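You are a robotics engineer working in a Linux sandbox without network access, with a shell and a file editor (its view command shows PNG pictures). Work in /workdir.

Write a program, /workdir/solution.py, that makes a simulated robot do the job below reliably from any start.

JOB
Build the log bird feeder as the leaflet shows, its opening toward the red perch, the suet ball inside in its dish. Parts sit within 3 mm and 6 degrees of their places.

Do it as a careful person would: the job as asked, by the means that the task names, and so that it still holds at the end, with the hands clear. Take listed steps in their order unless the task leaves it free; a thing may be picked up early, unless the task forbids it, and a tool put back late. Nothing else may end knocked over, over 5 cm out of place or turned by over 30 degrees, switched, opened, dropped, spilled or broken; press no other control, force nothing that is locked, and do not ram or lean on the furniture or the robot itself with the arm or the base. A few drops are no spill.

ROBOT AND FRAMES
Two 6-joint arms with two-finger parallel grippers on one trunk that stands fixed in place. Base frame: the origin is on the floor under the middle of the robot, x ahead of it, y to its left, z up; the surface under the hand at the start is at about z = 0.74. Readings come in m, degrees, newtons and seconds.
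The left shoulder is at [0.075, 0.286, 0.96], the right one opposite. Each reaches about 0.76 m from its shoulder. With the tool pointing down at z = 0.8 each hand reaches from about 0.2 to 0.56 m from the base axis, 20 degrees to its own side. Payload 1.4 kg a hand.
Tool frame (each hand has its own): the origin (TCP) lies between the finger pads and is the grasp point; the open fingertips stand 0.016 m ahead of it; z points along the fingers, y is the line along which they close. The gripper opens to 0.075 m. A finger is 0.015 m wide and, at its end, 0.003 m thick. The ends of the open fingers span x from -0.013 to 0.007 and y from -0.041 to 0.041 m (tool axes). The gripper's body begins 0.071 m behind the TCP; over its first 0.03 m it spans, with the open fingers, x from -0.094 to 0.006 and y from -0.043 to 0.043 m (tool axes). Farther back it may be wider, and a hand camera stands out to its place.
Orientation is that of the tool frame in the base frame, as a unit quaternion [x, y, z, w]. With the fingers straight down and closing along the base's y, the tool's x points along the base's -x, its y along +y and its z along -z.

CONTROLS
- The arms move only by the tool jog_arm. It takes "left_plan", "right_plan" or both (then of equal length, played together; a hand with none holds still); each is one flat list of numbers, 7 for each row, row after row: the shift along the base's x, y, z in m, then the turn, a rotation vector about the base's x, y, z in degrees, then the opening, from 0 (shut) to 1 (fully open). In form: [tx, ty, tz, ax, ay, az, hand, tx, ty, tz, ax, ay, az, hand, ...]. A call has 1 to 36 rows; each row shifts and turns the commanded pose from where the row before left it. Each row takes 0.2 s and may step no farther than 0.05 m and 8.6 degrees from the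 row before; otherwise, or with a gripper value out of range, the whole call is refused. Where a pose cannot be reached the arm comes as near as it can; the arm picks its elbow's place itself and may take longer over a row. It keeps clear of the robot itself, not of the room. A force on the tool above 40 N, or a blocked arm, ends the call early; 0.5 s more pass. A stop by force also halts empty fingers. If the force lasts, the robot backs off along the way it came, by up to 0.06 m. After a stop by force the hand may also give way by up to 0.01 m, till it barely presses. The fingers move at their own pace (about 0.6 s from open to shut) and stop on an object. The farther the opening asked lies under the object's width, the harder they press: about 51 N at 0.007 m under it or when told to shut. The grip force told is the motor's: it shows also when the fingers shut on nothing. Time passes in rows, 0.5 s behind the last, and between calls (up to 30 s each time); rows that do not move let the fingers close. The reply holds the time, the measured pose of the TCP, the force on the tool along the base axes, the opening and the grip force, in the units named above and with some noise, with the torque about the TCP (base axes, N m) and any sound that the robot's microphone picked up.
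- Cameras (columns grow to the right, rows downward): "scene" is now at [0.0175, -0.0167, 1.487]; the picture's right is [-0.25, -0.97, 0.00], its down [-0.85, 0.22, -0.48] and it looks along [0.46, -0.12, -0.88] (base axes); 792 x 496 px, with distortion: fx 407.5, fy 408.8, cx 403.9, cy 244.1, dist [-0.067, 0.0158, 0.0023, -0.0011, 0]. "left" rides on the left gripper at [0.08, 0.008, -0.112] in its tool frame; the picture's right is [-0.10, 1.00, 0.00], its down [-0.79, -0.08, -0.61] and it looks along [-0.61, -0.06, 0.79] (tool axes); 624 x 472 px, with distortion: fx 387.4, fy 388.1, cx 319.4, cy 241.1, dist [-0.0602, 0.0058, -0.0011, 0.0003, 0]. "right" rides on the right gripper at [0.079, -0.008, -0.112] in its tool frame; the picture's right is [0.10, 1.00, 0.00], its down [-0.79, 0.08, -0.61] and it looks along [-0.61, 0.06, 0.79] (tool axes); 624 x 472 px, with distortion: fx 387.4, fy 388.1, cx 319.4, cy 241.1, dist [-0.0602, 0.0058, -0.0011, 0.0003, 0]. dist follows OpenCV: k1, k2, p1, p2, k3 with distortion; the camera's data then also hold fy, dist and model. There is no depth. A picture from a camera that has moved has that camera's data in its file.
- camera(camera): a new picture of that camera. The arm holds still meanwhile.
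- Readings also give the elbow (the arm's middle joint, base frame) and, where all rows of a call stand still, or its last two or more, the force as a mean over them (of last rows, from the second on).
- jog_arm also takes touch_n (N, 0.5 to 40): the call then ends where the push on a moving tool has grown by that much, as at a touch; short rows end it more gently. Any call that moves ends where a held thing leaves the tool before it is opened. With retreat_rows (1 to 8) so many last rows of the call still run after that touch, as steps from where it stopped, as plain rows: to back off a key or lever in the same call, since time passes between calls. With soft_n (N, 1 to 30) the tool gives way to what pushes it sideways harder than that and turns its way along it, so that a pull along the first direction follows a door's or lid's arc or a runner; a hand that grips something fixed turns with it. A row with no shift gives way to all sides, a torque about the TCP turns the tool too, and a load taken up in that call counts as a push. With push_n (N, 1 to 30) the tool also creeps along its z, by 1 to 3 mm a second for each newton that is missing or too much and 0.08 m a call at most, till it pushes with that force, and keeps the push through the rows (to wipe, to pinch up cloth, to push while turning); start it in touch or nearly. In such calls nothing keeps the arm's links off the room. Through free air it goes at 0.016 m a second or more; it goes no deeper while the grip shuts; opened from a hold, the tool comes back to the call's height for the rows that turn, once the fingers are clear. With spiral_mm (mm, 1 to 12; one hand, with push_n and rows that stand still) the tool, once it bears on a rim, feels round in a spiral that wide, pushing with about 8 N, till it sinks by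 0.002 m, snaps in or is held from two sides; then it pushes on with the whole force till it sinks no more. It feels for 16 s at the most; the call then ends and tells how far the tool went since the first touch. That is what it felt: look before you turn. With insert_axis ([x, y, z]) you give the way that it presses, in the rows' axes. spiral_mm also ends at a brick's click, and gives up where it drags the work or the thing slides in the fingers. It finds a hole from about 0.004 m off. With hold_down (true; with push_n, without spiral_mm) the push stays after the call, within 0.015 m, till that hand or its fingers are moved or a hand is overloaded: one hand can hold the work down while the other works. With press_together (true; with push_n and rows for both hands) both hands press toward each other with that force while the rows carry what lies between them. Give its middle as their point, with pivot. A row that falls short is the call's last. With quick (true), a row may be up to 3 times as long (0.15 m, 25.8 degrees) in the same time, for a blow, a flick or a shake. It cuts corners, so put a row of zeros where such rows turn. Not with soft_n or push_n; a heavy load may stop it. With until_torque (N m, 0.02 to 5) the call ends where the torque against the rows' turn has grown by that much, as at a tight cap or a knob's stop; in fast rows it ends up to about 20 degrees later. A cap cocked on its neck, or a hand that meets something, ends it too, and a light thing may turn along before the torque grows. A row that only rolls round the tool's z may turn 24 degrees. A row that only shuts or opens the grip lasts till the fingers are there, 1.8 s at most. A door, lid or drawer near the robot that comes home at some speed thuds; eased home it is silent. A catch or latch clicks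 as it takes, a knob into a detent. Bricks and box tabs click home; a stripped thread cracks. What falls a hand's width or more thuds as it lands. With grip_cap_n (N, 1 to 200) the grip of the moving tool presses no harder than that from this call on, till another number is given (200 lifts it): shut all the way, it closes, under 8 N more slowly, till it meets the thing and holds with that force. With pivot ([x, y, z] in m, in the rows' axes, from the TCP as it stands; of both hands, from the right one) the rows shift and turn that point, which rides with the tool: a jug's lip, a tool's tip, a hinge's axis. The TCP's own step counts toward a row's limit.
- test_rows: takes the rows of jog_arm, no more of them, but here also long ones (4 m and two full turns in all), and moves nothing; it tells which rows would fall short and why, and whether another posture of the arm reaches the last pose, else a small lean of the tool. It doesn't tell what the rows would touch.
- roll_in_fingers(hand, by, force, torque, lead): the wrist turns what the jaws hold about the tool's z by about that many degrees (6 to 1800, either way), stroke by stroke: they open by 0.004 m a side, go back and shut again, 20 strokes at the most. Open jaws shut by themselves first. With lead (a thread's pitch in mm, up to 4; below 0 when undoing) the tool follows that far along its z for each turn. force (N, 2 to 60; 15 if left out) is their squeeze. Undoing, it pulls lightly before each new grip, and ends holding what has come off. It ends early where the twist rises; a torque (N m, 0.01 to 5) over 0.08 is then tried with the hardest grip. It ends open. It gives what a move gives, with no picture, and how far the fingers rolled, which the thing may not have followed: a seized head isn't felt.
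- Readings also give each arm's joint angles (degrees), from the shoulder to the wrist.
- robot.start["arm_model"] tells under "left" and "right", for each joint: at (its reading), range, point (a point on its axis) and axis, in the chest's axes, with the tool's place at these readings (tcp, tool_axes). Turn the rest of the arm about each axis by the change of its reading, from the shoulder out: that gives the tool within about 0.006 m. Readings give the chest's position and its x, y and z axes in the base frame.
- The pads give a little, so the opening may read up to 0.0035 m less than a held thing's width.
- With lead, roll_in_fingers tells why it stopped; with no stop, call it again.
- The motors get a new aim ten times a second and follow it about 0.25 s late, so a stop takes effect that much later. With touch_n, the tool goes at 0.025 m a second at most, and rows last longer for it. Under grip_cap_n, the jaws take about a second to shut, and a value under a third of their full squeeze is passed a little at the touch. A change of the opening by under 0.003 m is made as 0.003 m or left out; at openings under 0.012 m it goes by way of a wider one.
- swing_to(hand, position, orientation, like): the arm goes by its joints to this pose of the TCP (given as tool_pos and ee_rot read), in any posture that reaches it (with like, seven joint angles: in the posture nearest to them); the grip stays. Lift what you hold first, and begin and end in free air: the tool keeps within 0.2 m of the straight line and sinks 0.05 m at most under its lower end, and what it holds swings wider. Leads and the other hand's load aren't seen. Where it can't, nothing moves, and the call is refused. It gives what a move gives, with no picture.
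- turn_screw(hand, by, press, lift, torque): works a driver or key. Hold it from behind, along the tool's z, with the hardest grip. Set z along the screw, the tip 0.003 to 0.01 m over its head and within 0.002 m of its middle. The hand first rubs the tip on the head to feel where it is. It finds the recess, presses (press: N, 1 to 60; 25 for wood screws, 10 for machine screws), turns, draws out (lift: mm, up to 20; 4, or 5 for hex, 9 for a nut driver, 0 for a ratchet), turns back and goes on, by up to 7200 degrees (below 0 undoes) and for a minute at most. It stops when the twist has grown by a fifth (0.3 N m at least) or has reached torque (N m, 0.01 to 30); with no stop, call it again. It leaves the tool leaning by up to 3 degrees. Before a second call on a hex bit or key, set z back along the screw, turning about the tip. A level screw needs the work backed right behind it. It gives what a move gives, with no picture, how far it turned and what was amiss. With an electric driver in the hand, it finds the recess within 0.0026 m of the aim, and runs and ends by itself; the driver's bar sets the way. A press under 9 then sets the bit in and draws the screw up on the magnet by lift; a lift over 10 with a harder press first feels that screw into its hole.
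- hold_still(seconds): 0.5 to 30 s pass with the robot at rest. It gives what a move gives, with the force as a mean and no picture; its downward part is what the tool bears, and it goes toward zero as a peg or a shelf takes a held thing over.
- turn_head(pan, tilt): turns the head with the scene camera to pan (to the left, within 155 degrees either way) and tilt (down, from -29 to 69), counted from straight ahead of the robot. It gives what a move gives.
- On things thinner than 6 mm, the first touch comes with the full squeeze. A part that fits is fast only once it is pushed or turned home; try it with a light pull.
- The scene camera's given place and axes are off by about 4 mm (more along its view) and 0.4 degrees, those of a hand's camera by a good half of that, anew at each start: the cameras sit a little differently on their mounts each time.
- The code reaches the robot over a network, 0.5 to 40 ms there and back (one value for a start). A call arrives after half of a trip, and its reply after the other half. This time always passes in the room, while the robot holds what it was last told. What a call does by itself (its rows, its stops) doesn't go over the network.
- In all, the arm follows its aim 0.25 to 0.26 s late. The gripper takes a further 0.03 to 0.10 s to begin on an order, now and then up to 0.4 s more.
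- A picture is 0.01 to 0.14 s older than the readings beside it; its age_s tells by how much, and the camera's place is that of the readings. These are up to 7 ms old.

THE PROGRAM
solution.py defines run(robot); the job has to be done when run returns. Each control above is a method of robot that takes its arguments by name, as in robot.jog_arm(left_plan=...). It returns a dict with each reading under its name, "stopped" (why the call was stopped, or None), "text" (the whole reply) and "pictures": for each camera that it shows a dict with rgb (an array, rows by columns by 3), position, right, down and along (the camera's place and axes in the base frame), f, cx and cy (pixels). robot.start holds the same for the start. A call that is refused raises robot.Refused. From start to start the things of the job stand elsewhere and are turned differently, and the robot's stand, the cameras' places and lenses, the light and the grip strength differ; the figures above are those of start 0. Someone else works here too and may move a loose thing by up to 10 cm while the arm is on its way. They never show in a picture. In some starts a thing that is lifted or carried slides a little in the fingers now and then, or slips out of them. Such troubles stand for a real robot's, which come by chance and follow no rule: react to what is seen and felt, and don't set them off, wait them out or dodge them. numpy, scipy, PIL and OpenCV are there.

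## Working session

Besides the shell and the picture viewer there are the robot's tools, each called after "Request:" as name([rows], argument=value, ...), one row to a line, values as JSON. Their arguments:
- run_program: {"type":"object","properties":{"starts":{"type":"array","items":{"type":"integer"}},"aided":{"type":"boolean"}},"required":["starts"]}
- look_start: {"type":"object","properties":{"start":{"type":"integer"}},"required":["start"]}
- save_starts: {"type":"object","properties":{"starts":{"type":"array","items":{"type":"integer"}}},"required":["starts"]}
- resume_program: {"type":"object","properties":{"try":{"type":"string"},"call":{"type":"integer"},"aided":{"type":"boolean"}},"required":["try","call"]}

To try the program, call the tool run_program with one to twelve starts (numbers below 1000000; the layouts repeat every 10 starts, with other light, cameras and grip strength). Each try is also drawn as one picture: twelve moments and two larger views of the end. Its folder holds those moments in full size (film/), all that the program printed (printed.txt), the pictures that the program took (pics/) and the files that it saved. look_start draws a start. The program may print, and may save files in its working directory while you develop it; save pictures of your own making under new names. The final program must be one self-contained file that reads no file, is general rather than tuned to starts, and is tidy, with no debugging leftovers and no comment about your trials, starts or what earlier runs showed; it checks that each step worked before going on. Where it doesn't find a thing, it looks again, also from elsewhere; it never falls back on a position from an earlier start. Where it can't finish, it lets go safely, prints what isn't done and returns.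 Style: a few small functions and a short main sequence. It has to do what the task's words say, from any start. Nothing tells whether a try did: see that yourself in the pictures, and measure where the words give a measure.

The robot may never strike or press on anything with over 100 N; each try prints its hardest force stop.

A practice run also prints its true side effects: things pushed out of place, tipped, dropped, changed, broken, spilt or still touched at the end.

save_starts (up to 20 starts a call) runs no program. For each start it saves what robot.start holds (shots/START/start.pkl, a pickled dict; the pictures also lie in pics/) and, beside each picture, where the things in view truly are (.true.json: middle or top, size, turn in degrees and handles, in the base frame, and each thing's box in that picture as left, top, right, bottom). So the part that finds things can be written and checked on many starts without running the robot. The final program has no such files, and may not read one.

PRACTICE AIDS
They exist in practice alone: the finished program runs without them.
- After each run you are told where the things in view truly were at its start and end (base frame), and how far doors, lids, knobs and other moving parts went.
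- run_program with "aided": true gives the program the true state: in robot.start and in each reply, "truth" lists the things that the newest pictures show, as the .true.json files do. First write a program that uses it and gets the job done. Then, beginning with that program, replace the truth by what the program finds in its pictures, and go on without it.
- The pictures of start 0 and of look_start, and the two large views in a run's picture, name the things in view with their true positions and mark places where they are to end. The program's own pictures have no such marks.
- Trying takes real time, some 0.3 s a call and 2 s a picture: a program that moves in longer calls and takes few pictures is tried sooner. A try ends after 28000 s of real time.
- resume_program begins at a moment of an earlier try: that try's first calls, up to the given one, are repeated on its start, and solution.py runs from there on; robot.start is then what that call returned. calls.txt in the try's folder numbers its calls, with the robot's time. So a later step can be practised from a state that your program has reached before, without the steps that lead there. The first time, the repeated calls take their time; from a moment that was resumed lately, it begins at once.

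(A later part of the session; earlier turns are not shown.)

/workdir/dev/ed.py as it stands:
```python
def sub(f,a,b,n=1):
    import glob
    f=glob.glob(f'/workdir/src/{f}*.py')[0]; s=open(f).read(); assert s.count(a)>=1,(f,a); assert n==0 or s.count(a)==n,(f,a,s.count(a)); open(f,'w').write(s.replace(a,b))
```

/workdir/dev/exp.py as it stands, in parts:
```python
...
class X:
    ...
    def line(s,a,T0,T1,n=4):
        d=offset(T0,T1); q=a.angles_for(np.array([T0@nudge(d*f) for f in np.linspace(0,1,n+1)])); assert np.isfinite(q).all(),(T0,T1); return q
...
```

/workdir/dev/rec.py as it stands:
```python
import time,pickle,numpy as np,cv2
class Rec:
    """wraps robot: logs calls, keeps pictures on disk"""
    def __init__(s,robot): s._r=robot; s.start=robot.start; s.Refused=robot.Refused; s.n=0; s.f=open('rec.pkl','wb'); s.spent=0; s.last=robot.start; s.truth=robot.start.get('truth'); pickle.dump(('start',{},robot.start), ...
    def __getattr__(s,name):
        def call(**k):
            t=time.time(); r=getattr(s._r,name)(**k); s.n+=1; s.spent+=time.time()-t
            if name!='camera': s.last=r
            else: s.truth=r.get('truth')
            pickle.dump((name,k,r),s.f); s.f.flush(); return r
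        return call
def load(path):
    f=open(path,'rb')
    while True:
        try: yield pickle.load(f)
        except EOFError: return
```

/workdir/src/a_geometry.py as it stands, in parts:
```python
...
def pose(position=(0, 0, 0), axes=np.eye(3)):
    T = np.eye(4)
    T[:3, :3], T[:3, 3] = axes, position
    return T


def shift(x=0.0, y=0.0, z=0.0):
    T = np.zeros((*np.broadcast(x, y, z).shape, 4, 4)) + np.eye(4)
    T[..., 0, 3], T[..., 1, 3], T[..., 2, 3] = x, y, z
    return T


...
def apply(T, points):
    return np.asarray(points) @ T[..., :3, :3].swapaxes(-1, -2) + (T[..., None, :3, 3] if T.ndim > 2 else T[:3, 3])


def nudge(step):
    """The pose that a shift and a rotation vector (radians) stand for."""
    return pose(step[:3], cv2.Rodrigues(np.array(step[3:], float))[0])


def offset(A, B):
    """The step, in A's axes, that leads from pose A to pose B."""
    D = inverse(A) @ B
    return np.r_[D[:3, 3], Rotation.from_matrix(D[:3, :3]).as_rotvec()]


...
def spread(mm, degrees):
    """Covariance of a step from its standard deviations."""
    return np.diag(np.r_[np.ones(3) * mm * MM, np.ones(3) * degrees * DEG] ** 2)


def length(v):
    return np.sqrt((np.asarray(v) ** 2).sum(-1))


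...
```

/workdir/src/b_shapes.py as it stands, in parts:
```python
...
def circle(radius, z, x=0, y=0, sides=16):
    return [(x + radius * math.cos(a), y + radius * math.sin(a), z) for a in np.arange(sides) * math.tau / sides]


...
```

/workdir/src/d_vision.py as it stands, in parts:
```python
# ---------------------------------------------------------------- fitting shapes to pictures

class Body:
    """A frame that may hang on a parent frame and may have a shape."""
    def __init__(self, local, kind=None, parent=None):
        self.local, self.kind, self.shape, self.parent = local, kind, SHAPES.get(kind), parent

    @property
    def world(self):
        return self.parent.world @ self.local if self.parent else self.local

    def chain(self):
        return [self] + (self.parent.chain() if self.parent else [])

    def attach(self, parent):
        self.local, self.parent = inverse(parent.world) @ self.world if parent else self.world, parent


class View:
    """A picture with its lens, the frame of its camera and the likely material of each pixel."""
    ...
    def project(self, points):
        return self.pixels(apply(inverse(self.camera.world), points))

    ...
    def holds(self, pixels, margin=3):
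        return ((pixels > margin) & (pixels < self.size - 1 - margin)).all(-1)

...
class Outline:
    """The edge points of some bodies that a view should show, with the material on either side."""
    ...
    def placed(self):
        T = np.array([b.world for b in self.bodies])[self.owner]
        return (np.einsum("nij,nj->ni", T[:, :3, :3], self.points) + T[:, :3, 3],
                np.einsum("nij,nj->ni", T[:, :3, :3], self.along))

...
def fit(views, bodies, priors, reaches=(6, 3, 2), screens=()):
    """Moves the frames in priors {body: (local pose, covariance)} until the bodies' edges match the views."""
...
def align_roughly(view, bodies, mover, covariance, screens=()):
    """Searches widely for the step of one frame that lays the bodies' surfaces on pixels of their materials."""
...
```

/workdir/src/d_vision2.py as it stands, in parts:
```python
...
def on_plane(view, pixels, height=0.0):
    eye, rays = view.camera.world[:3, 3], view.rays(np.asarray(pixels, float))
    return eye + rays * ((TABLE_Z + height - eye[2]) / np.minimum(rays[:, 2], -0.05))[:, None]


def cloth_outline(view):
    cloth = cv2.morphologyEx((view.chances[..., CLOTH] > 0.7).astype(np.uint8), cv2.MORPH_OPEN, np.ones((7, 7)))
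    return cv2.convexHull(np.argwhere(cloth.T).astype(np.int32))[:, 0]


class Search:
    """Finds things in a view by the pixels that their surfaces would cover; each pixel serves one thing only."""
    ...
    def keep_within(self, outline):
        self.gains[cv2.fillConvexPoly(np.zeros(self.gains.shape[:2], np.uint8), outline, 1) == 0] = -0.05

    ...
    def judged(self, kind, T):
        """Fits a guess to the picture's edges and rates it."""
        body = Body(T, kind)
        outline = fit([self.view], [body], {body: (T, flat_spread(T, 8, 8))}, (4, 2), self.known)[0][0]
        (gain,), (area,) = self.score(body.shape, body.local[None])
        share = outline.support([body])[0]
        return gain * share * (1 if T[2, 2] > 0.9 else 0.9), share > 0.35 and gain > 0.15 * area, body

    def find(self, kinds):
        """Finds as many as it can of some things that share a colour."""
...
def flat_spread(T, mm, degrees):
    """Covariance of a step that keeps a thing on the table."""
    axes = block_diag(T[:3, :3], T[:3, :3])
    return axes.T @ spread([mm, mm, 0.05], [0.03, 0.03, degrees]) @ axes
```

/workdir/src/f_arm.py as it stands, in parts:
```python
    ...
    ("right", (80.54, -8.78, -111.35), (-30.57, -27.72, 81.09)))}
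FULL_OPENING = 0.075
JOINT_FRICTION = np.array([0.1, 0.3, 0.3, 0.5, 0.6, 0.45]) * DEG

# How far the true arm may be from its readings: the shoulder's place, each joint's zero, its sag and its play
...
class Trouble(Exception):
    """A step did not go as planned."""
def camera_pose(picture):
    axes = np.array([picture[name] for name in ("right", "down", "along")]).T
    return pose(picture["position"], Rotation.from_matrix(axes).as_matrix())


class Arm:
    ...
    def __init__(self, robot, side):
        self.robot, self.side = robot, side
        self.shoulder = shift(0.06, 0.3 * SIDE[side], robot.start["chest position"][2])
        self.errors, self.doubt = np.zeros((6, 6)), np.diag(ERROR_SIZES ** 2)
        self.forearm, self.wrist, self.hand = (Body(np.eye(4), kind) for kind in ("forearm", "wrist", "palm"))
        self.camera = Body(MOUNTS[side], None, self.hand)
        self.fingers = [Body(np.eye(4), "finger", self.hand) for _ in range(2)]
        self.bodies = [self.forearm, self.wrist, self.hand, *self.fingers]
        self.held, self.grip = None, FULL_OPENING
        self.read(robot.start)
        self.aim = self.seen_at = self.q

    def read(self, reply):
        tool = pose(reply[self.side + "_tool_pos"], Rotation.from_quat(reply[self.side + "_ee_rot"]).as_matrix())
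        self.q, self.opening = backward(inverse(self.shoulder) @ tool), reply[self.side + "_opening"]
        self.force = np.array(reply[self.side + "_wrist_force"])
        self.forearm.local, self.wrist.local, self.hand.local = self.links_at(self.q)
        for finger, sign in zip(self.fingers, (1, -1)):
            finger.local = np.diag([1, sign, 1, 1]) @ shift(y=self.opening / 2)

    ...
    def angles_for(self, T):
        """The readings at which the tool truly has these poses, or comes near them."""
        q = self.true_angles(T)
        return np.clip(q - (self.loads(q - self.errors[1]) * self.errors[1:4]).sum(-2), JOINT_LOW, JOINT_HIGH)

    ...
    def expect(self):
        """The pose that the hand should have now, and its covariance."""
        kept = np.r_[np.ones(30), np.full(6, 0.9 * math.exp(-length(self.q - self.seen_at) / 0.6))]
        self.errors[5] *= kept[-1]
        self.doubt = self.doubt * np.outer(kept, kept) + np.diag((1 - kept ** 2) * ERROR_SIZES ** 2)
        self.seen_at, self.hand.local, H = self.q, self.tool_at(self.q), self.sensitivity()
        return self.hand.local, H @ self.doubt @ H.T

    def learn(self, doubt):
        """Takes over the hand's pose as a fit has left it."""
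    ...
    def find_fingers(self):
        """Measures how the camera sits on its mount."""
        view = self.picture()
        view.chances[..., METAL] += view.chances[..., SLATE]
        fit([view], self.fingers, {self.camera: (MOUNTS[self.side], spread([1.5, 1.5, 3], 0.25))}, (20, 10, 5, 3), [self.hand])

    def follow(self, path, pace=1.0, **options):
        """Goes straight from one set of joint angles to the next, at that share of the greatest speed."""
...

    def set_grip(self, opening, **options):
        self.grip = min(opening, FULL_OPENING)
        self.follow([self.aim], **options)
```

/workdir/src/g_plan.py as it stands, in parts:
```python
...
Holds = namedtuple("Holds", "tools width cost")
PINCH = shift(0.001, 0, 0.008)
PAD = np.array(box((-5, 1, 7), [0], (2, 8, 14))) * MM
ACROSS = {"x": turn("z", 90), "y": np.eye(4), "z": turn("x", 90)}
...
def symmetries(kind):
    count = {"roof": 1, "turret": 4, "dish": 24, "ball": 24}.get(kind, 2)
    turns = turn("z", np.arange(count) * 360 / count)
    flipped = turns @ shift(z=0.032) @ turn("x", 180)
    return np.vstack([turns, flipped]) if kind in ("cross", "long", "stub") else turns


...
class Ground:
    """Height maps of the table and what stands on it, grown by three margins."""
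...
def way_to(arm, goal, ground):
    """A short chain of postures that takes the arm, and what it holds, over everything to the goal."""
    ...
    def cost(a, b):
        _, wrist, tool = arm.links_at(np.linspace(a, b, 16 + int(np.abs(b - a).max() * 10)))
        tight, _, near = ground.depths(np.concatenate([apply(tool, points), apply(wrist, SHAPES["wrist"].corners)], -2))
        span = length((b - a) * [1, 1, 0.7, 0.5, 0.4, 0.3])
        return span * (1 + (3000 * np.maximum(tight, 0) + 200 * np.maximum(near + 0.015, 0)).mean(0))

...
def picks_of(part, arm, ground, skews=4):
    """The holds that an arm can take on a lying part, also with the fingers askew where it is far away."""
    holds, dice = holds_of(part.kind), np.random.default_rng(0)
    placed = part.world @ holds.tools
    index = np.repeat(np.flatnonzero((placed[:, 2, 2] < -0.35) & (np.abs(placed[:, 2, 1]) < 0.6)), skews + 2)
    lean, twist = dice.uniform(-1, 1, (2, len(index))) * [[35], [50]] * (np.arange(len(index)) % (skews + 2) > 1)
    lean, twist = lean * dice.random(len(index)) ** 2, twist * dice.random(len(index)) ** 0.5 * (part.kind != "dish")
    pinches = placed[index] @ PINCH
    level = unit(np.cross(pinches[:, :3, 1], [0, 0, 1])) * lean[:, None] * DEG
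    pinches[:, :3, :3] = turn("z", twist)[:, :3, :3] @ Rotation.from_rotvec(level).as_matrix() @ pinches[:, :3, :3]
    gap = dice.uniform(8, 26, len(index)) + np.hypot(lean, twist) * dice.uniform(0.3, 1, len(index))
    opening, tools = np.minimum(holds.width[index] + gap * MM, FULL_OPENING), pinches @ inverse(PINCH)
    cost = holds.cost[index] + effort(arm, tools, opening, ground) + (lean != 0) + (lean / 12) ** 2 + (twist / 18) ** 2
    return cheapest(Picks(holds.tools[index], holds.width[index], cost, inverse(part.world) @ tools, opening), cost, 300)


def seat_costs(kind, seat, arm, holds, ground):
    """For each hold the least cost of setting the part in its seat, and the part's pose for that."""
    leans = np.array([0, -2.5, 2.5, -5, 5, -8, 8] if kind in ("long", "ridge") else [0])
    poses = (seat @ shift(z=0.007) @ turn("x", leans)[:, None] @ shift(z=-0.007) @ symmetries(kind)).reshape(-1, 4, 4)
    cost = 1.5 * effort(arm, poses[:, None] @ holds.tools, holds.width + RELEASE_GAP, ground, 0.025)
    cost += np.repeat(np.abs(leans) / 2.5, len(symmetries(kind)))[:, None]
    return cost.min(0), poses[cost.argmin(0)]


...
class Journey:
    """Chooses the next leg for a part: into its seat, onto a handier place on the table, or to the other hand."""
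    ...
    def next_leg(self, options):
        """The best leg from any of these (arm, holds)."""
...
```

```bash
cd /workdir/dev; python - <<'E'
from ed import sub
sub('d_vision2','(1 if T[2, 2] > 0.9 else 0.9)','np.interp(T[2, 2], (-1, 0, 1), (0.6, 0.88, 1))')
sub('d_vision.','','',0) if 0 else None
s=open('../src/d_vision.py').read()
s=s.replace('''SHAPES.get(kind), parent
''','''SHAPES.get(kind), parent
        self.prior = None
''')
open('../src/d_vision.py','w').write(s)
sub('f_','''        self.held, self.grip = None, FULL_OPENING
''','''        self.pinch = Body(PINCH, None, self.hand)
        self.held, self.grip, self.lag = None, FULL_OPENING, JOINT_FRICTION
''')
sub('f_','''FULL_OPENING = 0.075
''','''FULL_OPENING = 0.075
PINCH = shift(0.001, 0, 0.008)
''')
sub('g_','''PINCH = shift(0.001, 0, 0.008)
''','')
sub('f_','''    def set_grip(''','''    def line(self, start, goal):
        step = offset(start, goal)
        shares = np.linspace(0, 1, 2 + int(length(step[:3]) / 0.007))
        return self.angles_for(np.array([start @ nudge(step * share) for share in shares]))

    def glide(self, goal, start=None, via=(), pace=0.2):
        """Moves the tool straight. From a given start, all joints first take up their play, so the stroke repeats well."""
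        q = self.line(self.hand.world if start is None else start, goal)
        moving = np.abs(q[-1] - q[0]) > 0.7 * JOINT_FRICTION
        self.lag = np.where(moving, np.sign(q[-1] - q[0]) * JOINT_FRICTION, self.lag)
        run_up = [] if start is None else [*via, q[0] - 2.5 * self.lag, q[0] - 2.5 * self.lag, q[0] + self.lag]
        self.follow([*run_up, *(q[1:] + self.lag)], [0.8] * len(run_up) + [pace] * (len(q) - 1))

    def set_grip(''')
sub('g_','(lean != 0) + (lean / 12) ** 2 + (twist / 18) ** 2','3 * (lean != 0) + (lean / 10) ** 2 + (twist / 15) ** 2')
sub('g_','''    cost += np.repeat(np.abs(leans) / 2.5, len(symmetries(kind)))[:, None]
''','''    cost += np.repeat(np.abs(leans) / 2.5, len(symmetries(kind)))[:, None]
    cost += 2 * (1 + (poses[:, None] @ holds.tools @ arm.camera.local)[..., 2, 2]) ** 2
''')
E
cat > ../src/h_work.py <<'E'
# ---------------------------------------------------------------- what the robot knows of the table

COLOUR_GROUPS = [["leaflet"], ["base"], ["roof"] * 2, ["ridge"], ["long"] * 3 + ["stub"] * 2,
                 ["gable"] * 2 + ["cross"] * 4 + ["ball"], ["turret"], ["dish"]]
SEATED_SPREAD = spread([0.6, 0.6, 0.3], [0.6, 0.3, 0.5])
HELD_SPREAD = spread([1, 0.2, 1], [0.4, 1, 0.4])
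SLID_SPREAD = spread([6, 0.3, 6], [0.8, 10, 0.8])


class Bench:
    """The two arms, the things on the table, and the looks that keep their poses up to date."""

    def __init__(self, robot):
        self.robot, self.arms = robot, [Arm(robot, side) for side in SIDE]
        self.things, self.table, self.outlines = [], None, []

    def of_kind(self, kind):
        return [thing for thing in self.things if thing.kind == kind and not thing.parent]

    def ground(self, without=(), also=()):
        return Ground(self.table, [thing for thing in self.things if thing not in without] + list(also))

    def route(self, arm, posture):
        other = next(other for other in self.arms if other is not arm)
        return way_to(arm, posture, self.ground([arm.held], other.bodies))

    def park(self, arm):
        aside = np.array([SIDE[arm.side] * 80, 0, 103, 68, 0, 0]) * DEG
        if length(arm.aim - aside) > 0.1:
            arm.follow([aside] if self.table is None else self.route(arm, aside))

    def head_view(self):
        picture = self.robot.camera(camera="scene")["pictures"]["scene"]
        return View(picture, Body(camera_pose(picture)))

    def survey(self):
        """Looks over the table with the arms out of the way, and turns the head while something is missing."""
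        for arm in self.arms:
            self.park(arm)
        pan, tilt = self.robot.start["head pan, tilt"]
        if not self.take_stock(self.head_view()):
            for aside in (-20, 20):
                self.robot.turn_head(pan=pan + aside, tilt=tilt - 5)
                self.take_stock(self.head_view())
            self.robot.turn_head(pan=pan, tilt=tilt)

    def take_stock(self, view):
        """Forgets what is no longer in its place, searches for what is missing and tells whether all is found."""
        if self.table is None:
            self.table = on_plane(view, cloth_outline(view))[:, :2]
        limbs = [body for arm in self.arms for body in arm.bodies]
        loose = [thing for thing in self.things if not thing.parent]
        if loose:
            self.outlines = fit([view], self.things, {t: (t.local, flat_spread(t.local, 3, 3)) for t in loose}, (4, 2), limbs)[0]
            self.things = [t for t in self.things if t.parent or t.kind in ("base", "leaflet") or self.seen(t, 0.42)]
        search, complete = Search(view, self.things + limbs), True
        for group in COLOUR_GROUPS:
            missing = list((Counter(group) - Counter(thing.kind for thing in self.things)).elements())
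            found = search.find(missing)
            self.things += found
            complete &= len(found) == len(missing)
            if group == ["leaflet"]:
                search.keep_within(cloth_outline(view))
        for thing in self.things:
            if not thing.parent and thing.kind != "base":
                thing.prior = thing.local, flat_spread(thing.local, 3, 0.2 / thing.shape.high[0])
        return complete

    def support(self, things):
        shares, amounts = np.array([outline.support(things) for outline in self.outlines]).T
        return shares @ amounts / (amounts.sum() + 1e-6), amounts.sum()

    def seen(self, thing, share=0.28):
        """Whether the last look agrees with the thing's pose, or had no view of it."""
        found, amount = self.support([thing])
        return found > share or amount < 4

    def look(self, *arms):
        """Fits the hands, the held part and the things around them to new pictures."""
        views = [arm.picture() for arm in arms]
        priors = {arm.hand: arm.expect() for arm in arms}
        limbs = [body for arm in self.arms for body in arm.bodies]
        things = [t for t in self.things if any(v.holds(v.project(apply(t.world, t.shape.spots)), -30).any() for v in views)]
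        priors.update({body: body.prior for thing in things for body in thing.chain() if body.prior})
        before = {body: body.local for body in priors}

        def attempt(*searches):
            for body, local in before.items():
                body.local = local
            for search in searches:
                align_roughly(*search)
            self.outlines, doubts = fit(views, things, priors, (10, 5, 3, 2), limbs)
            return self.support(things)[0], self.outlines, doubts, {body: body.local for body in priors}

        held = [arm.held for arm in self.arms if arm.held]
        standing = [thing for thing in things if thing not in held]
        best = attempt()
        if self.support(standing)[0] < 0.45 or any(priors[arm.hand][1][:3, :3].trace() > 0.007 ** 2 for arm in arms):
            searched = attempt(*[(view, standing, arm.hand, priors[arm.hand][1], limbs + held) for arm, view in zip(arms, views)])
            best = max(best, searched, key=lambda result: result[0])
        share, self.outlines, doubts, poses = best
        for body, local in (poses if share > 0.25 else before).items():
            body.local = local
        if share > 0.25:
            for arm in arms:
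                arm.learn(doubts[arm.hand])
            for thing in standing:
                if thing.prior and not thing.parent:
                    thing.prior = thing.local, doubts[thing] + flat_spread(thing.local, 0.5, 0.4)

    def get_to_know(self, arm):
        """Looks at the table from several postures to learn the arm's errors."""
        arm.find_fingers()
        near = sorted(self.things, key=lambda thing: length(thing.world[:2, 3] - arm.shoulder[:2, 3]))[:8]
        bearings = sorted(math.atan2(*(thing.world - arm.shoulder)[1::-1, 3]) / DEG for thing in near)
        for posture in ((bearings[4], 30, 80, 62, 0, 0), (bearings[2], 35, 85, 45, 0, 70), (bearings[5], 22, 108, 22, 0, -35)):
            arm.follow(self.route(arm, np.multiply(posture, DEG)))
            self.look(arm)


# ---------------------------------------------------------------- handling the parts

UP = np.array([0, 0, 1.0])


def stray(points, T, wanted, way):
    """How far points at one pose lie from those at another: the most across a way, and the most along it."""
    apart = apply(T, points) - apply(wanted, points)
    return length(apart - np.outer(apart @ way, way)).max(), (apart @ way).max()


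def hover(bench, arm, goal, way, tolerance, helpers=(), first_gap=0.012):
    """Travels to where goal() says, from the given way, and corrects by sight until the hand is there."""
    for attempt in range(5):
        gap = first_gap * (attempt == 0)
        start = pose(way * (gap + 0.015)) @ goal()
        arm.glide(pose(way * gap) @ goal(), start, bench.route(arm, arm.angles_for(start))[:-1] if attempt == 0 else ())
        arm.aim = arm.q + arm.lag
        bench.look(arm, *helpers)
        points = apply(arm.held_pose(), arm.held.shape.corners * 0.7) if arm.held else PAD
        if stray(points, arm.hand.world, goal(), way)[0] < tolerance and not gap:
            return


def close_on(bench, arm, part, hold, approach):
    miss = offset(part.world @ approach, arm.hand.world) * [1, 0, 1, 0, 1, 0]
    arm.set_grip(0, grip_cap_n={"ball": 4, "dish": 16, "turret": 25}.get(part.kind, 200))
    if arm.opening < hold.width * 0.6:
        arm.set_grip(hold.width + 0.02)
        raise Trouble(f"the fingers missed the {part.kind}")
    arm.held, arm.pinch.local, arm.pinch.prior = part, PINCH, (PINCH, HELD_SPREAD)
    part.local, part.parent, part.prior = inverse(hold.tools @ nudge(miss) @ PINCH), arm.pinch, None


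def let_go(arm, way, distance=0.045):
    part, arm.held = arm.held, None
    if part.parent is arm.pinch:
        part.attach(None)
    arm.set_grip(arm.opening + RELEASE_GAP)
    arm.glide(pose(way * distance) @ arm.hand.world, pace=0.3)


def pick_up(bench, arm, part, pick):
    def goal():
        if not bench.seen(part):
            raise Trouble(f"the {part.kind} is not where it was")
        return part.world @ pick.approach

    arm.grip = pick.opening
    hover(bench, arm, lambda: shift(z=0.045) @ goal(), UP, 0.005, first_gap=0)
    for _ in range(3):
        arm.glide(goal(), shift(z=0.04) @ goal(), [arm.angles_for(shift(z=0.04) @ goal())])
        bench.look(arm)
        if stray(PAD, arm.hand.world, goal(), UP)[0] < 0.003:
            break
    close_on(bench, arm, part, pick, pick.approach)
    arm.glide(shift(z=0.045) @ arm.hand.world, pace=0.3)
    bench.look(arm)


def set_down(bench, arm, place):
    part = arm.held
    hover(bench, arm, lambda: shift(z=0.015) @ place @ inverse(arm.held_pose()), UP, 0.008, first_gap=0)
    arm.glide(place @ inverse(arm.held_pose()))
    let_go(arm, UP)
    part.local = place


def set_in(bench, arm, target, seat, depth):
    """Lowers the held part into its seat, and lets go once it is seen to be in."""
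    part, way, base = arm.held, seat[:3, 2], bench.of_kind("base")[0]
    points = part.shape.corners * 0.7
    for _ in range(4):
        hover(bench, arm, lambda: pose(way * (depth + 0.004)) @ target @ inverse(arm.held_pose()), way, 0.0013)
        arm.glide(pose(way * -0.001) @ target @ inverse(arm.held_pose()), pace=0.12)
        bench.look(arm)
        if stray(points, part.world, target, way)[1] < 0.0035:
            break
        arm.glide(pose(way * (depth + 0.01)) @ arm.hand.world)
    else:
        raise Trouble(f"the {part.kind} does not go into its seat")
    from_above = abs(arm.hand.world[:3, 1] @ way) < 0.5
    let_go(arm, way if from_above else -arm.hand.world[:3, 2])
    part.local = min(seat @ symmetries(part.kind), key=lambda T: length(offset(T, part.world)[3:]))
    part.local = shift(z=-0.01 * (part.kind == "ball")) @ part.local
    part.attach(base)
    part.prior = part.local, spread([3, 3, 0.5], 0.5) if part.kind == "ball" else SEATED_SPREAD
    bench.look(arm)


def hand_over(bench, giver, meeting, hold):
    part, taker = giver.held, next(arm for arm in bench.arms if arm is not giver)
    giver.follow(bench.route(giver, giver.angles_for(meeting @ inverse(giver.held_pose()))), 0.8)
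    taker.grip, way = min(hold.width + 0.025, FULL_OPENING), -(part.world @ hold.tools)[:3, 2]
    hover(bench, taker, lambda: part.world @ hold.tools @ shift(z=-0.04), way, 0.0025, [giver], 0.025)
    taker.glide(part.world @ hold.tools)
    bench.look(taker, giver)
    close_on(bench, taker, part, hold, hold.tools)
    let_go(giver, -giver.hand.world[:3, 2], 0.06)
    bench.look(taker, giver)
    bench.park(giver)


def easiest(bench, parts, without=()):
    """Of some parts the one that is easiest to pick up: the cost, the part and each arm's picks."""
    ground = bench.ground(without)
    for skews in (3, 60):
        options = [(part, [(arm, picks_of(part, arm, ground, skews)) for arm in bench.arms]) for part in parts]
        best = min(((min(picks.cost.min(initial=99) for _, picks in each), part, each) for part, each in options), key=lambda o: o[0])
        if best[0] < 4:
            break
    return best


def in_hand(arm):
    return [(arm, Holds(inverse(arm.held_pose())[None], np.array([arm.opening]), np.zeros(1)))]


def advance(bench, kind, seat, depth):
    """Takes a part one leg toward its seat, and tells whether it is in."""
    holder = next((arm for arm in bench.arms if arm.held), None)
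    if not holder:
        bench.survey()
    if not bench.of_kind("base") or not (holder or bench.of_kind(kind)):
        raise Trouble(f"the base or the {kind} is not to be seen")
    seat = bench.of_kind("base")[0].world @ seat
    if not holder:
        _, part, options = easiest(bench, bench.of_kind(kind))
        leg = Journey(kind, seat, bench.arms, bench.ground([part])).next_leg(options)
        if not leg.action:
            raise Trouble(f"the {kind} is out of reach")
        holder = leg.arm
        pick_up(bench, holder, part, leg.hold)
    leg = Journey(kind, seat, bench.arms, bench.ground([holder.held])).next_leg(in_hand(holder))
    if leg.action == "seat":
        set_in(bench, holder, leg.target, seat, depth * MM)
    elif leg.action == "table":
        set_down(bench, holder, leg.target)
    elif leg.action == "hand":
        hand_over(bench, holder, leg.target, leg.taker_hold)
    else:
        raise Trouble(f"there is no way on with the {kind}")
    return leg.action == "seat"


def install(bench, kind, seat, depth):
    for _ in range(5):
        try:
            if advance(bench, kind, seat, depth):
                return True
        except Trouble as trouble:
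            print(f"Trying again: {trouble}")
            return False
    return False


def run(robot):
    bench = Bench(robot)
    bench.survey()
    for arm in bench.arms:
        bench.get_to_know(arm)
        bench.park(arm)
    for done, step in enumerate(STEPS):
        if not install(bench, *step):
            print("Not done:", ", ".join(kind for kind, _, _ in STEPS[done:]))
            break
E
python - <<'E'
from ed import sub
sub('a_','import namedtuple','import Counter, namedtuple')
sub('f_','''    def picture(self):''','''    def held_pose(self):
        return self.pinch.local @ self.held.local

    def picture(self):''')
sub('g_','apply(arm.held.local,','apply(arm.held_pose(),')
E
cat > trace.py <<'E'
"""debug wrapper: exec'd after the sources; logs to out.txt, saves overlays and bench state"""
import time,pickle,os,traceback,sys
sys.path.insert(0,'/workdir/dev')
from rec import Rec
np.set_printoptions(precision=1,suppress=True,linewidth=250,floatmode='fixed')
_U=np.array([1e3,1e3,1e3,1/DEG,1/DEG,1/DEG])
_KIND={'pale cross log':'cross','long log':'long','corner stub':'stub','pale gable':'gable','dark ridge beam':'ridge','shingle roof panel':'roof','red bell turret':'turret','green feed dish':'dish','suet ball':'ball','feeder base':'base'}
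class _D: pass
def P(*a): print(f'[{_D.robot.n} {time.time()-_D.t0:.0f}s]',*a,file=_D.out,flush=True)
def _draw(o,s=1.5):
    v=o.view; im=cv2.resize((255*(v.rgb/255)**.7).astype(np.uint8),None,fx=s,fy=s,interpolation=cv2.INTER_CUBIC)
    if len(o.points):
      for p,r in zip(v.project(o.placed()[0]),o.rim): cv2.circle(im,tuple(np.round(((p+.5)*s-.5)*8).astype(int)),7,(0,255,255) if r else (0,0,255),-1,cv2.LINE_AA,3)
    return im
def _f(v): return '('+' '.join(f'{x:.1f}' for x in v)+')'
def _i(v): return '('+' '.join(f'{x:.0f}' for x in v)+')'
def _desc(T): return f"{_i(T[:3,3]*1e3)} tilt{math.degrees(math.acos(np.clip(-T[2,2],-1,1))):.0f} lean{math.degrees(math.asin(np.clip(T[2,1],-1,1))):.0f}"
class _Pk(pickle.Pickler):
    def persistent_id(s,o):
        if o is _D.robot: return 'robot'
        if isinstance(o,Shape): return next(k for k,v in SHAPES.items() if v is o)
        if isinstance(o,(Outline,View)): return 'none'
        if isinstance(o,type) and globals().get(o.__name__) is o: return 'class:'+o.__name__
def _state(b):
    os.makedirs('st',exist_ok=True); _Pk(open(f'st/{_D.robot.n}.pkl','wb')).dump(b)
def load_state(path,robot):
    class Up(pickle.Unpickler):
        def persistent_load(s,i): return robot if i=='robot' else None if i=='none' else globals()[i[6:]] if i.startswith('class:') else SHAPES[i]
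    b=Up(open(path,'rb')).load(); b.outlines=[]; return b
def _wrap(owner,name,before=None,after=None):
    g=globals(); f=getattr(owner,name) if owner else g.get(name)
    if f is None: return
    def w(*a,**k):
        c=before(*a,**k) if before else None
        r=f(*a,**k)
        if after: after(r,c,*a,**k)
        return r
    setattr(owner,name,w) if owner else g.__setitem__(name,w)
def _look_b(b,*arms,**k): _state(b); return [a.hand.local for a in arms],time.process_time()
def _look_a(r,c,b,*arms,**k):
    t=f'  look {"".join(a.side[0] for a in arms)} sup{b.support(b.things)[0]:.2f} '+' '.join('d'+_f(offset(T,a.hand.local)*_U) for T,a in zip(c[0],arms))
    p=_D.part
    if p is not None:
        t+=' part{:.2f}/{:.0f}'.format(*b.support([p]))
        for a in b.arms:
            if a.held: t+=' pinch'+_f(offset(PINCH,a.pinch.local)*_U)
        if _D.goal: t+=' err'+_f(_D.goal()*_U)
        tr=[x for x in (_D.robot.truth or []) if _KIND.get(x['name'])==p.kind]
        if tr and p.parent:
            x=min(tr,key=lambda x:length(x['centre']-p.world[:3,3])); t+=f" T{_i((apply(p.world,p.shape.middle)-x['centre'])*1e3)}"
    P(t,'F'+_i(arms[0].force),f'{time.process_time()-c[1]:.1f}')
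    os.makedirs('o',exist_ok=True)
    for i,o in enumerate(b.outlines): cv2.imwrite(f'o/{_D.robot.n}{"bc"[i-1] if i else ""}.jpg',_draw(o)[...,::-1],[1,85])
def _stock_a(r,c,b,v,*a,**k):
    new=[t for t in b.things if t not in c]; gone=[t for t in c if t not in b.things]
    P('survey',r,len(b.things),'gone',[t.kind for t in gone],'new',[(t.kind,_i(t.world[:3,3]*1e3),round(t.world[2,2],1)) for t in new] if c else len(new))
    os.makedirs('o',exist_ok=True); cv2.imwrite(f'o/{_D.robot.n}.jpg',_draw(Outline(v,b.things),2)[...,::-1],[1,85])
def _stock_b(b,v,*a,**k): _state(b); return list(b.things)
def _pick_b(b,arm,part,pick,*a):
    _D.part=part; W=[None]
    _D.goal=lambda: offset(part.world@(pick.tools if part.parent else pick.approach),arm.hand.world)
    P('PICK',part.kind,arm.side,_desc(part.world@pick.approach),f'c{pick.cost:.1f} at{_i((pick.tools@PINCH)[:3,3]*1e3)} w{pick.width*1e3:.0f} o{pick.opening*1e3:.0f} mis{math.degrees(math.acos(min(1,pick.approach[:3,1]@pick.tools[:3,1]))):.0f} q{_i(arm.angles_for(part.world@pick.approach)/DEG)}')
def _put_b(name):
    def f(b,arm,target,*a):
        p=_D.part=arm.held; _D.goal=lambda: offset(target,p.world); T=target@inverse(arm.held_pose())
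        if name=='HAND': tk=[x for x in b.arms if x is not arm][0]; _D.goal=lambda: offset(p.world@a[0].tools,tk.hand.world); P('taker',_desc(target@a[0].tools),_i(tk.angles_for(target@a[0].tools)/DEG),'at',_i((a[0].tools@PINCH)[:3,3]*1e3))
        P(name,p.kind,arm.side,_desc(T),'q'+_i(arm.angles_for(T)/DEG))
    return f
_wrap(Bench,'look',_look_b,_look_a); _wrap(Bench,'take_stock',_stock_b,_stock_a)
_wrap(None,'pick_up',_pick_b); _wrap(None,'set_in',_put_b('SEAT')); _wrap(None,'set_down',_put_b('DOWN')); _wrap(None,'hand_over',_put_b('HAND'))
_wrap(None,'close_on',None,lambda r,c,b,arm,*a,**k:P(f'  shut {arm.opening*1e3:.1f}',_D.robot.last[arm.side+'_finger_force'],'F'+_i(arm.force)))
_wrap(None,'install',lambda b,*a:(_state(b),P('=== STEP',a[0])))
_run=run; _print=print
def print(*a,**k):
    if 'file' not in k: _print(f'[{_D.robot.n}] !!',*a,file=_D.out,flush=True)
    _print(*a,**k)
def run(robot):
    _D.robot=Rec(robot); _D.t0=time.time(); _D.out=open('out.txt','w'); _D.part=_D.goal=None; _D.robot.log=P
    try: (globals().get('dev_run') or _run)(_D.robot)
    except Exception: P(traceback.format_exc()); raise
    finally: P(f'END robot {_D.robot.spent:.0f}s cpu {time.process_time():.0f}s')
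E
python - <<'E'
s=open('rec.py').read()
s=s.replace("            pickle.dump((name,k,r),s.f)","""            odd={a:b for a,b in r.items() if b and not a.startswith(('left','right','chest','head')) and a not in('text','clock','truth','pictures','taken')}
            if odd and 'log' in s.__dict__: s.log('  ROBOT',name,odd)
            pickle.dump((name,k,r),s.f)""")
open('rec.py','w').write(s)
E
cat > build.py <<'E'
import glob,sys
src='\n\n'.join(open(f).read().rstrip('\n')+'\n' for f in sorted(glob.glob('/workdir/src/*.py')))
if 'final' not in sys.argv:
    src+='\n\n'+open('/workdir/dev/trace.py').read()
    for f in sys.argv[1:]: src+='\n'+open(f).read()
open('/workdir/solution.py','w').write(src); compile(src,'s','exec'); print(src.count('\n'),'lines')
E
mv trace.py tracer.py; sed -i 's/trace.py/tracer.py/' build.py; mv ../src/d_vision2.py ../src/dd_search.py; python build.py; df -h /workdir | tail -1; du -sh ../runs/010_start0 ../runs/010_start0/*; env | grep -i thread
```

```text
1500 lines
/dev/vda        252G  2.1G   80G   3% /
62M	../runs/010_start0
```

```bash
cd /workdir; ls; wc -l src/*.py
```

```text
dev
pics
runs
shots
solution.py
src
start0
view
   79 src/a_geometry.py
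  163 src/b_shapes.py
   35 src/c_colour.py
  215 src/d_vision.py
  101 src/dd_search.py
   57 src/e_kinematics.py
  144 src/f_arm.py
  321 src/g_plan.py
  286 src/h_work.py
 1401 total
```

```bash
cd /workdir; cat src/a_geometry.py src/b_shapes.py src/c_colour.py
```

```text
import functools
import itertools
import math
from collections import Counter, namedtuple

import cv2
import numpy as np
from scipy.linalg import block_diag
from scipy.spatial import ConvexHull
from scipy.spatial.transform import Rotation

MM = 0.001
DEG = math.pi / 180
TABLE_Z = 0.74
SIDE = {"left": 1, "right": -1}


# ---------------------------------------------------------------- poses (4 x 4, m and degrees)

def pose(position=(0, 0, 0), axes=np.eye(3)):
    T = np.eye(4)
    T[:3, :3], T[:3, 3] = axes, position
    return T


def shift(x=0.0, y=0.0, z=0.0):
    T = np.zeros((*np.broadcast(x, y, z).shape, 4, 4)) + np.eye(4)
    T[..., 0, 3], T[..., 1, 3], T[..., 2, 3] = x, y, z
    return T


def turn(axis, degrees):
    i, j = {"x": (1, 2), "y": (2, 0), "z": (0, 1)}[axis]
    T, angle = np.zeros((*np.shape(degrees), 4, 4)) + np.eye(4), np.radians(degrees)
    T[..., i, i] = T[..., j, j] = np.cos(angle)
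    T[..., j, i], T[..., i, j] = np.sin(angle), -np.sin(angle)
    return T


inverse = np.linalg.inv


def apply(T, points):
    return np.asarray(points) @ T[..., :3, :3].swapaxes(-1, -2) + (T[..., None, :3, 3] if T.ndim > 2 else T[:3, 3])


def nudge(step):
    """The pose that a shift and a rotation vector (radians) stand for."""
    return pose(step[:3], cv2.Rodrigues(np.array(step[3:], float))[0])


def offset(A, B):
    """The step, in A's axes, that leads from pose A to pose B."""
    D = inverse(A) @ B
    return np.r_[D[:3, 3], Rotation.from_matrix(D[:3, :3]).as_rotvec()]


def on_table(x, y, yaw):
    return shift(x, y, TABLE_Z) @ turn("z", yaw)


def yaw_of(T):
    return math.atan2(T[1, 0], T[0, 0]) / DEG


def spread(mm, degrees):
    """Covariance of a step from its standard deviations."""
    return np.diag(np.r_[np.ones(3) * mm * MM, np.ones(3) * degrees * DEG] ** 2)


def length(v):
    return np.sqrt((np.asarray(v) ** 2).sum(-1))


def unit(v):
    return v / (length(v)[..., None] + 1e-12)


DOWN = turn("y", 180)
# ---------------------------------------------------------------- shapes

CLOTH, PALE, OAK, DARK, SHINGLE, RED, GREEN, SLATE, METAL, OTHER = range(10)


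class Shape:
    """A union of convex pieces (material, corners in mm, edge radius in mm), with points along its edges."""

    def __init__(self, pieces):
        hulls = [ConvexHull(np.array(corners, float) * MM) for _, corners, _ in pieces]
        planes = [np.unique(h.equations.round(6), axis=0) for h in hulls]
        self.planes = np.vstack(planes)
        self.first_plane = np.cumsum([0] + [len(p) for p in planes[:-1]])
        self.materials = np.array([p[0] for p in pieces])
        corners = np.vstack([h.points for h in hulls])
        self.low, self.high = corners.min(0), corners.max(0)
        self.middle = (self.low + self.high) / 2
        rows = np.vstack([self.edge_rows(h, p[0], p[2] * MM) for h, p in zip(hulls, pieces)])
        self.points, self.along, self.face_a, self.face_b = (rows[:, i:i + 3] for i in (0, 3, 6, 9))
        self.spacing, self.radius, self.material = rows[:, 12], rows[:, 13], rows[:, 14].astype(int)
        self.corners = corners[ConvexHull(corners).vertices]
        self.sprinkle(hulls)

    def sprinkle(self, hulls, count=150):
        """Spreads spots evenly over the surface."""
        dice = np.random.default_rng(0)
        triangles = np.vstack([h.points[h.simplices] for h in hulls])
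        normals = np.vstack([h.equations[:, :3] for h in hulls])
        materials = np.repeat(self.materials, [len(h.simplices) for h in hulls])
        areas = length(np.cross(triangles[:, 1] - triangles[:, 0], triangles[:, 2] - triangles[:, 0])) / 2
        faces = dice.choice(len(areas), 2000, p=areas / areas.sum())
        points = (dice.dirichlet(np.ones(3), len(faces))[..., None] * triangles[faces]).sum(1)
        room = 1.0 * (self.gaps(points + normals[faces] * 0.2 * MM).min(1) > 0)
        self.spot_area, chosen = areas.sum() * room.mean() / count, []
        for _ in range(count):
            chosen.append(room.argmax())
            room = np.minimum(room, length(points - points[chosen[-1]]))
        self.spots, self.spot_normals, self.spot_materials = points[chosen], normals[faces[chosen]], materials[faces[chosen]]

    def edge_rows(self, hull, material, radius):
        rows = []
        for face, neighbours in enumerate(hull.neighbors):
            for k, other in enumerate(neighbours):
                a, b = hull.equations[[face, other], :3]
                if other < face or a @ b > 0.9999:
                    continue
                p, q = hull.points[np.delete(hull.simplices[face], k)]
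                size = length(q - p)
                count = max(1, round(size / (2.5 * MM if size < 0.035 else 4 * MM)))
                rows += [np.r_[p + (q - p) * (i + 0.5) / count, (q - p) / size, a, b, size / count, radius, material]
                         for i in range(count)]
        rows = np.array(rows)
        beside = unit(rows[:, 6:9] - rows[:, 9:12]) * 0.2 * MM
        same = self.materials == material
        buried = [self.gaps(rows[:, :3] + s * beside)[:, same].min(1) < 0 for s in (1, -1)]
        return rows[~buried[0] & ~buried[1]]

    def gaps(self, points):
        """How far each point lies outside each piece."""
        return np.maximum.reduceat(points @ self.planes[:, :3].T + self.planes[:, 3], self.first_plane, axis=1)

    def cast(self, origin, rays):
        """Distance and material of the first hit of each ray."""
        distance, material = np.full(len(rays), np.inf), np.zeros(len(rays), int)
        a, b = (self.low - origin) / (rays + 1e-12), (self.high - origin) / (rays + 1e-12)
        near = np.flatnonzero(np.minimum(a, b).max(1) < np.maximum(a, b).min(1))
        if len(near):
            slope = (rays[near] @ self.planes[:, :3].T).astype(np.float32) + 1e-12
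            reach = -(self.planes[:, :3] @ origin + self.planes[:, 3]).astype(np.float32) / slope
            enter = np.maximum.reduceat(np.where(slope < 0, reach, 0), self.first_plane, axis=1)
            leave = np.minimum.reduceat(np.where(slope > 0, reach, np.inf), self.first_plane, axis=1)
            enter[enter >= leave] = np.inf
            distance[near], material[near] = enter.min(1), self.materials[enter.argmin(1)]
        return distance, material


def box(xs, ys, zs):
    return list(itertools.product(xs, ys, zs))


def both(size, middle=0):
    return middle - size / 2, middle + size / 2


def circle(radius, z, x=0, y=0, sides=16):
    return [(x + radius * math.cos(a), y + radius * math.sin(a), z) for a in np.arange(sides) * math.tau / sides]


def tube(material, inner, outer, zs, sides=24):
    rings = np.array([circle(r, z, sides=sides) for r in (inner, outer) for z in zs])
    return [(material, np.vstack([rings[:, i - 1], rings[:, i]]), 0.5) for i in range(sides)]


def moved(pieces, T):
    return [(material, apply(T, corners), radius) for material, corners, radius in pieces]


def notched(material, size, notches, width=18, height=32, above=7, below=7):
    cuts = [-size / 2, *(x for n in notches for x in both(19.6, n)), size / 2]
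    return ([(material, box(cuts[i:i + 2], both(width), (0, height)), 1.7) for i in range(0, len(cuts), 2)]
            + [(material, box(both(19.6, n), both(width), (below, height - above)), 1.7) for n in notches])


def gable_pieces():
    cuts = (7.8, 35.2, 54.8, 70)
    half = [(PALE, [(x, y, z) for x in cuts[i:i + 2] for y in both(18) for z in (7 * (i == 1), 53 - x / 2)], 1.3)
            for i in range(3)]
    peg = circle(3.45, 0, sides=12) + circle(3.45, 9.7, sides=12) + circle(2, 11.7, sides=12)
    half += moved([(DARK, peg, 0)], shift(35.75, 0, 35.1) @ turn("y", ROOF_PITCH))
    return half + moved(half, turn("z", 180)) + [(PALE, box(both(15.6), both(18), (0, 40)), 1.3)]


def roof_pieces():
    holes = [(METAL, circle(4.3, 5, x, 15) + circle(4.3, 6.05, x, 15), 0) for x in (-65, 65)]
    return [(SHINGLE, box(both(210), both(84.4), (0, 6)), 0.6), (OAK, box(both(190), both(12, -13), (6, 20)), 1.3), *holes]


def turret_pieces():
    posts = [(RED, box(both(4, x), both(4, y), (20, 42)), 0) for x in both(20) for y in both(20)]
    waist = box(both(11), both(11), [51])
    return [(RED, box(both(24), both(24), (0, 20)), 0.6), (RED, box(both(28), both(28), (42, 43)) + waist, 0),
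            (RED, waist + [(0, 0, 66)], 0), (OAK, circle(7, 26, sides=8) + circle(3, 38, sides=8), 0), *posts]


def base_pieces():
    sill = notched(OAK, 180, (-65, 65), height=25, below=0)
    bar = moved([(RED, circle(3, -35, sides=10) + circle(3, 35, sides=10), 0)], shift(0, -75, 42.1) @ turn("y", 90))
    legs = [(RED, circle(3, 22, x, -75, 10) + circle(3, 38, x, -75, 10), 0) for x in (-40, 40)]
    return ([(SLATE, box(both(220), both(170), (0, 22)), 3)] + tube(OAK, 28.9, 33.2, (22, 28)) + bar + legs
            + moved(sill, shift(0, 45, 22)) + moved(sill, shift(0, -45, 22)))


def finger_pieces():
    cuts = [box((x, 8), ys, [z]) for z, x, ys in
            ((16, -6.3, (0.45, 1.8)), (-13.6, -32, (1.35, 7.1)), (-50.2, -57.4, (2.5, 22.3)), (-63, -72, (2.9, 25)))]
    return [(METAL, a + b, 0) for a, b in zip(cuts, cuts[1:])]


def palm_pieces():
    camera = moved([(METAL, box(both(22), both(38), (-24, -4)), 0)], shift(80, 0, -112) @ turn("y", -37.6))
    return [(METAL, box((-94, 8), both(90), (-101, -61)), 0), (METAL, circle(31, -100, -44, sides=8) + circle(31, -195, -44, sides=8), 0),
            (METAL, box((-20, 85), both(10), (-131, -123)), 0), *camera]


ROOF_PITCH = math.atan(0.5) / DEG
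SHAPES = {kind: Shape(pieces) for kind, pieces in {
    "cross": notched(PALE, 140, (-45, 45)),
    "long": notched(OAK, 180, (-65, 65)),
    "stub": notched(OAK, 50, (0,)),
    "gable": gable_pieces(),
    "ridge": notched(DARK, 210, (-65, 65), 14, 30, above=0) + [(DARK, box(both(7.8), both(7.8), (30, 44)), 1.2)],
    "roof": roof_pieces(),
    "turret": turret_pieces(),
    "dish": tube(GREEN, 24, 27, (0, 20)) + [(GREEN, circle(25, 0) + circle(25, 3), 0)],
    "ball": [(PALE, [c for a in np.arange(-84, 90, 14) * DEG
                     for c in circle(20 * math.cos(a), 20 + 20 * math.sin(a), sides=20)], 0)],
    "base": base_pieces(),
    "leaflet": moved([(PALE, box(both(420), (0, 3), (0, 297)), 0)], turn("x", -30)),
    "finger": finger_pieces(),
    "palm": palm_pieces(),
    "wrist": [(METAL, box((-35, 100), both(66), (-108, 35)), 0)],
    "forearm": [(METAL, box((-35, 0), both(90), (-35, 80)) + box([270], both(70), (25, 95)), 0)],
}.items()}
# ---------------------------------------------------------------- colours

# Brightness, red against green and green against blue, as logarithms and relative to the cloth:
# material, weight, mean, standard deviations, correlations.
COLOURS = [
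    (CLOTH, 3, (-0.1, 0, 0), (0.45, 0.05, 0.06), (0, 0, 0)),
    (PALE, 1, (0.4, 0.24, 0.06), (0.4, 0.05, 0.1), (0, -0.5, 0)),
    (OAK, 1, (-0.15, 0.48, 0.32), (0.45, 0.07, 0.13), (0, 0, 0.4)),
    (DARK, 1, (-0.85, 0.63, 0.22), (0.45, 0.09, 0.13), (-0.3, -0.3, 0.5)),
    (SHINGLE, 1, (-0.15, 0.37, 0.04), (0.35, 0.05, 0.08), (0, 0, 0.3)),
    (RED, 1, (-0.5, 1.1, 0.03), (0.4, 0.18, 0.12), (0, 0, 0)),
    (GREEN, 1, (-0.6, -0.36, 0.2), (0.5, 0.1, 0.1), (0, 0, 0)),
    (SLATE, 1, (-0.3, 0.17, -0.17), (0.4, 0.05, 0.07), (0, 0, 0.5)),
    (METAL, 1, (-0.9, 0.17, -0.1), (0.45, 0.09, 0.11), (0, 0, 0.4)),
    (OTHER, 1, (0, 0.2, 0), (1, 0.4, 0.4), (0, 0, 0)),
]


def colour_features(rgb):
    features = np.log(rgb + 6) @ np.array([[1 / 3, 1, 0], [1 / 3, -1, 1], [1 / 3, 0, -1]], np.float32)
    some = features[::4, ::4].reshape(-1, 3)
    cloth = some[(np.abs(some[:, 2] - some[:, 1] - 0.37) < 0.15) & (some[:, 1] < 0)]
    return features - (np.median(cloth, 0) if len(cloth) > 200 else np.float32([4.6, -0.13, 0.21]))


def material_chances(rgb):
    features = colour_features(rgb)
    chances = np.full((OTHER + 1, *rgb.shape[:2]), 1e-9, np.float32)
    for material, weight, mean, deviation, (ab, ac, bc) in COLOURS:
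        root = np.linalg.cholesky(np.array([[1, ab, ac], [ab, 1, bc], [ac, bc, 1]]) * np.outer(deviation, deviation))
        whiten = np.linalg.inv(root)
        squares = cv2.transform(cv2.transform(features, np.c_[whiten, -whiten @ mean]) ** 2, np.ones((1, 3)))
        chances[material] += np.float32(weight / np.linalg.det(root)) / np.square(np.square(1 + squares / 5))
    chances[PALE] += chances[SLATE] * 9 * (rgb[..., 0] > 235)
    return (chances / chances.sum(0)).transpose(1, 2, 0)
```

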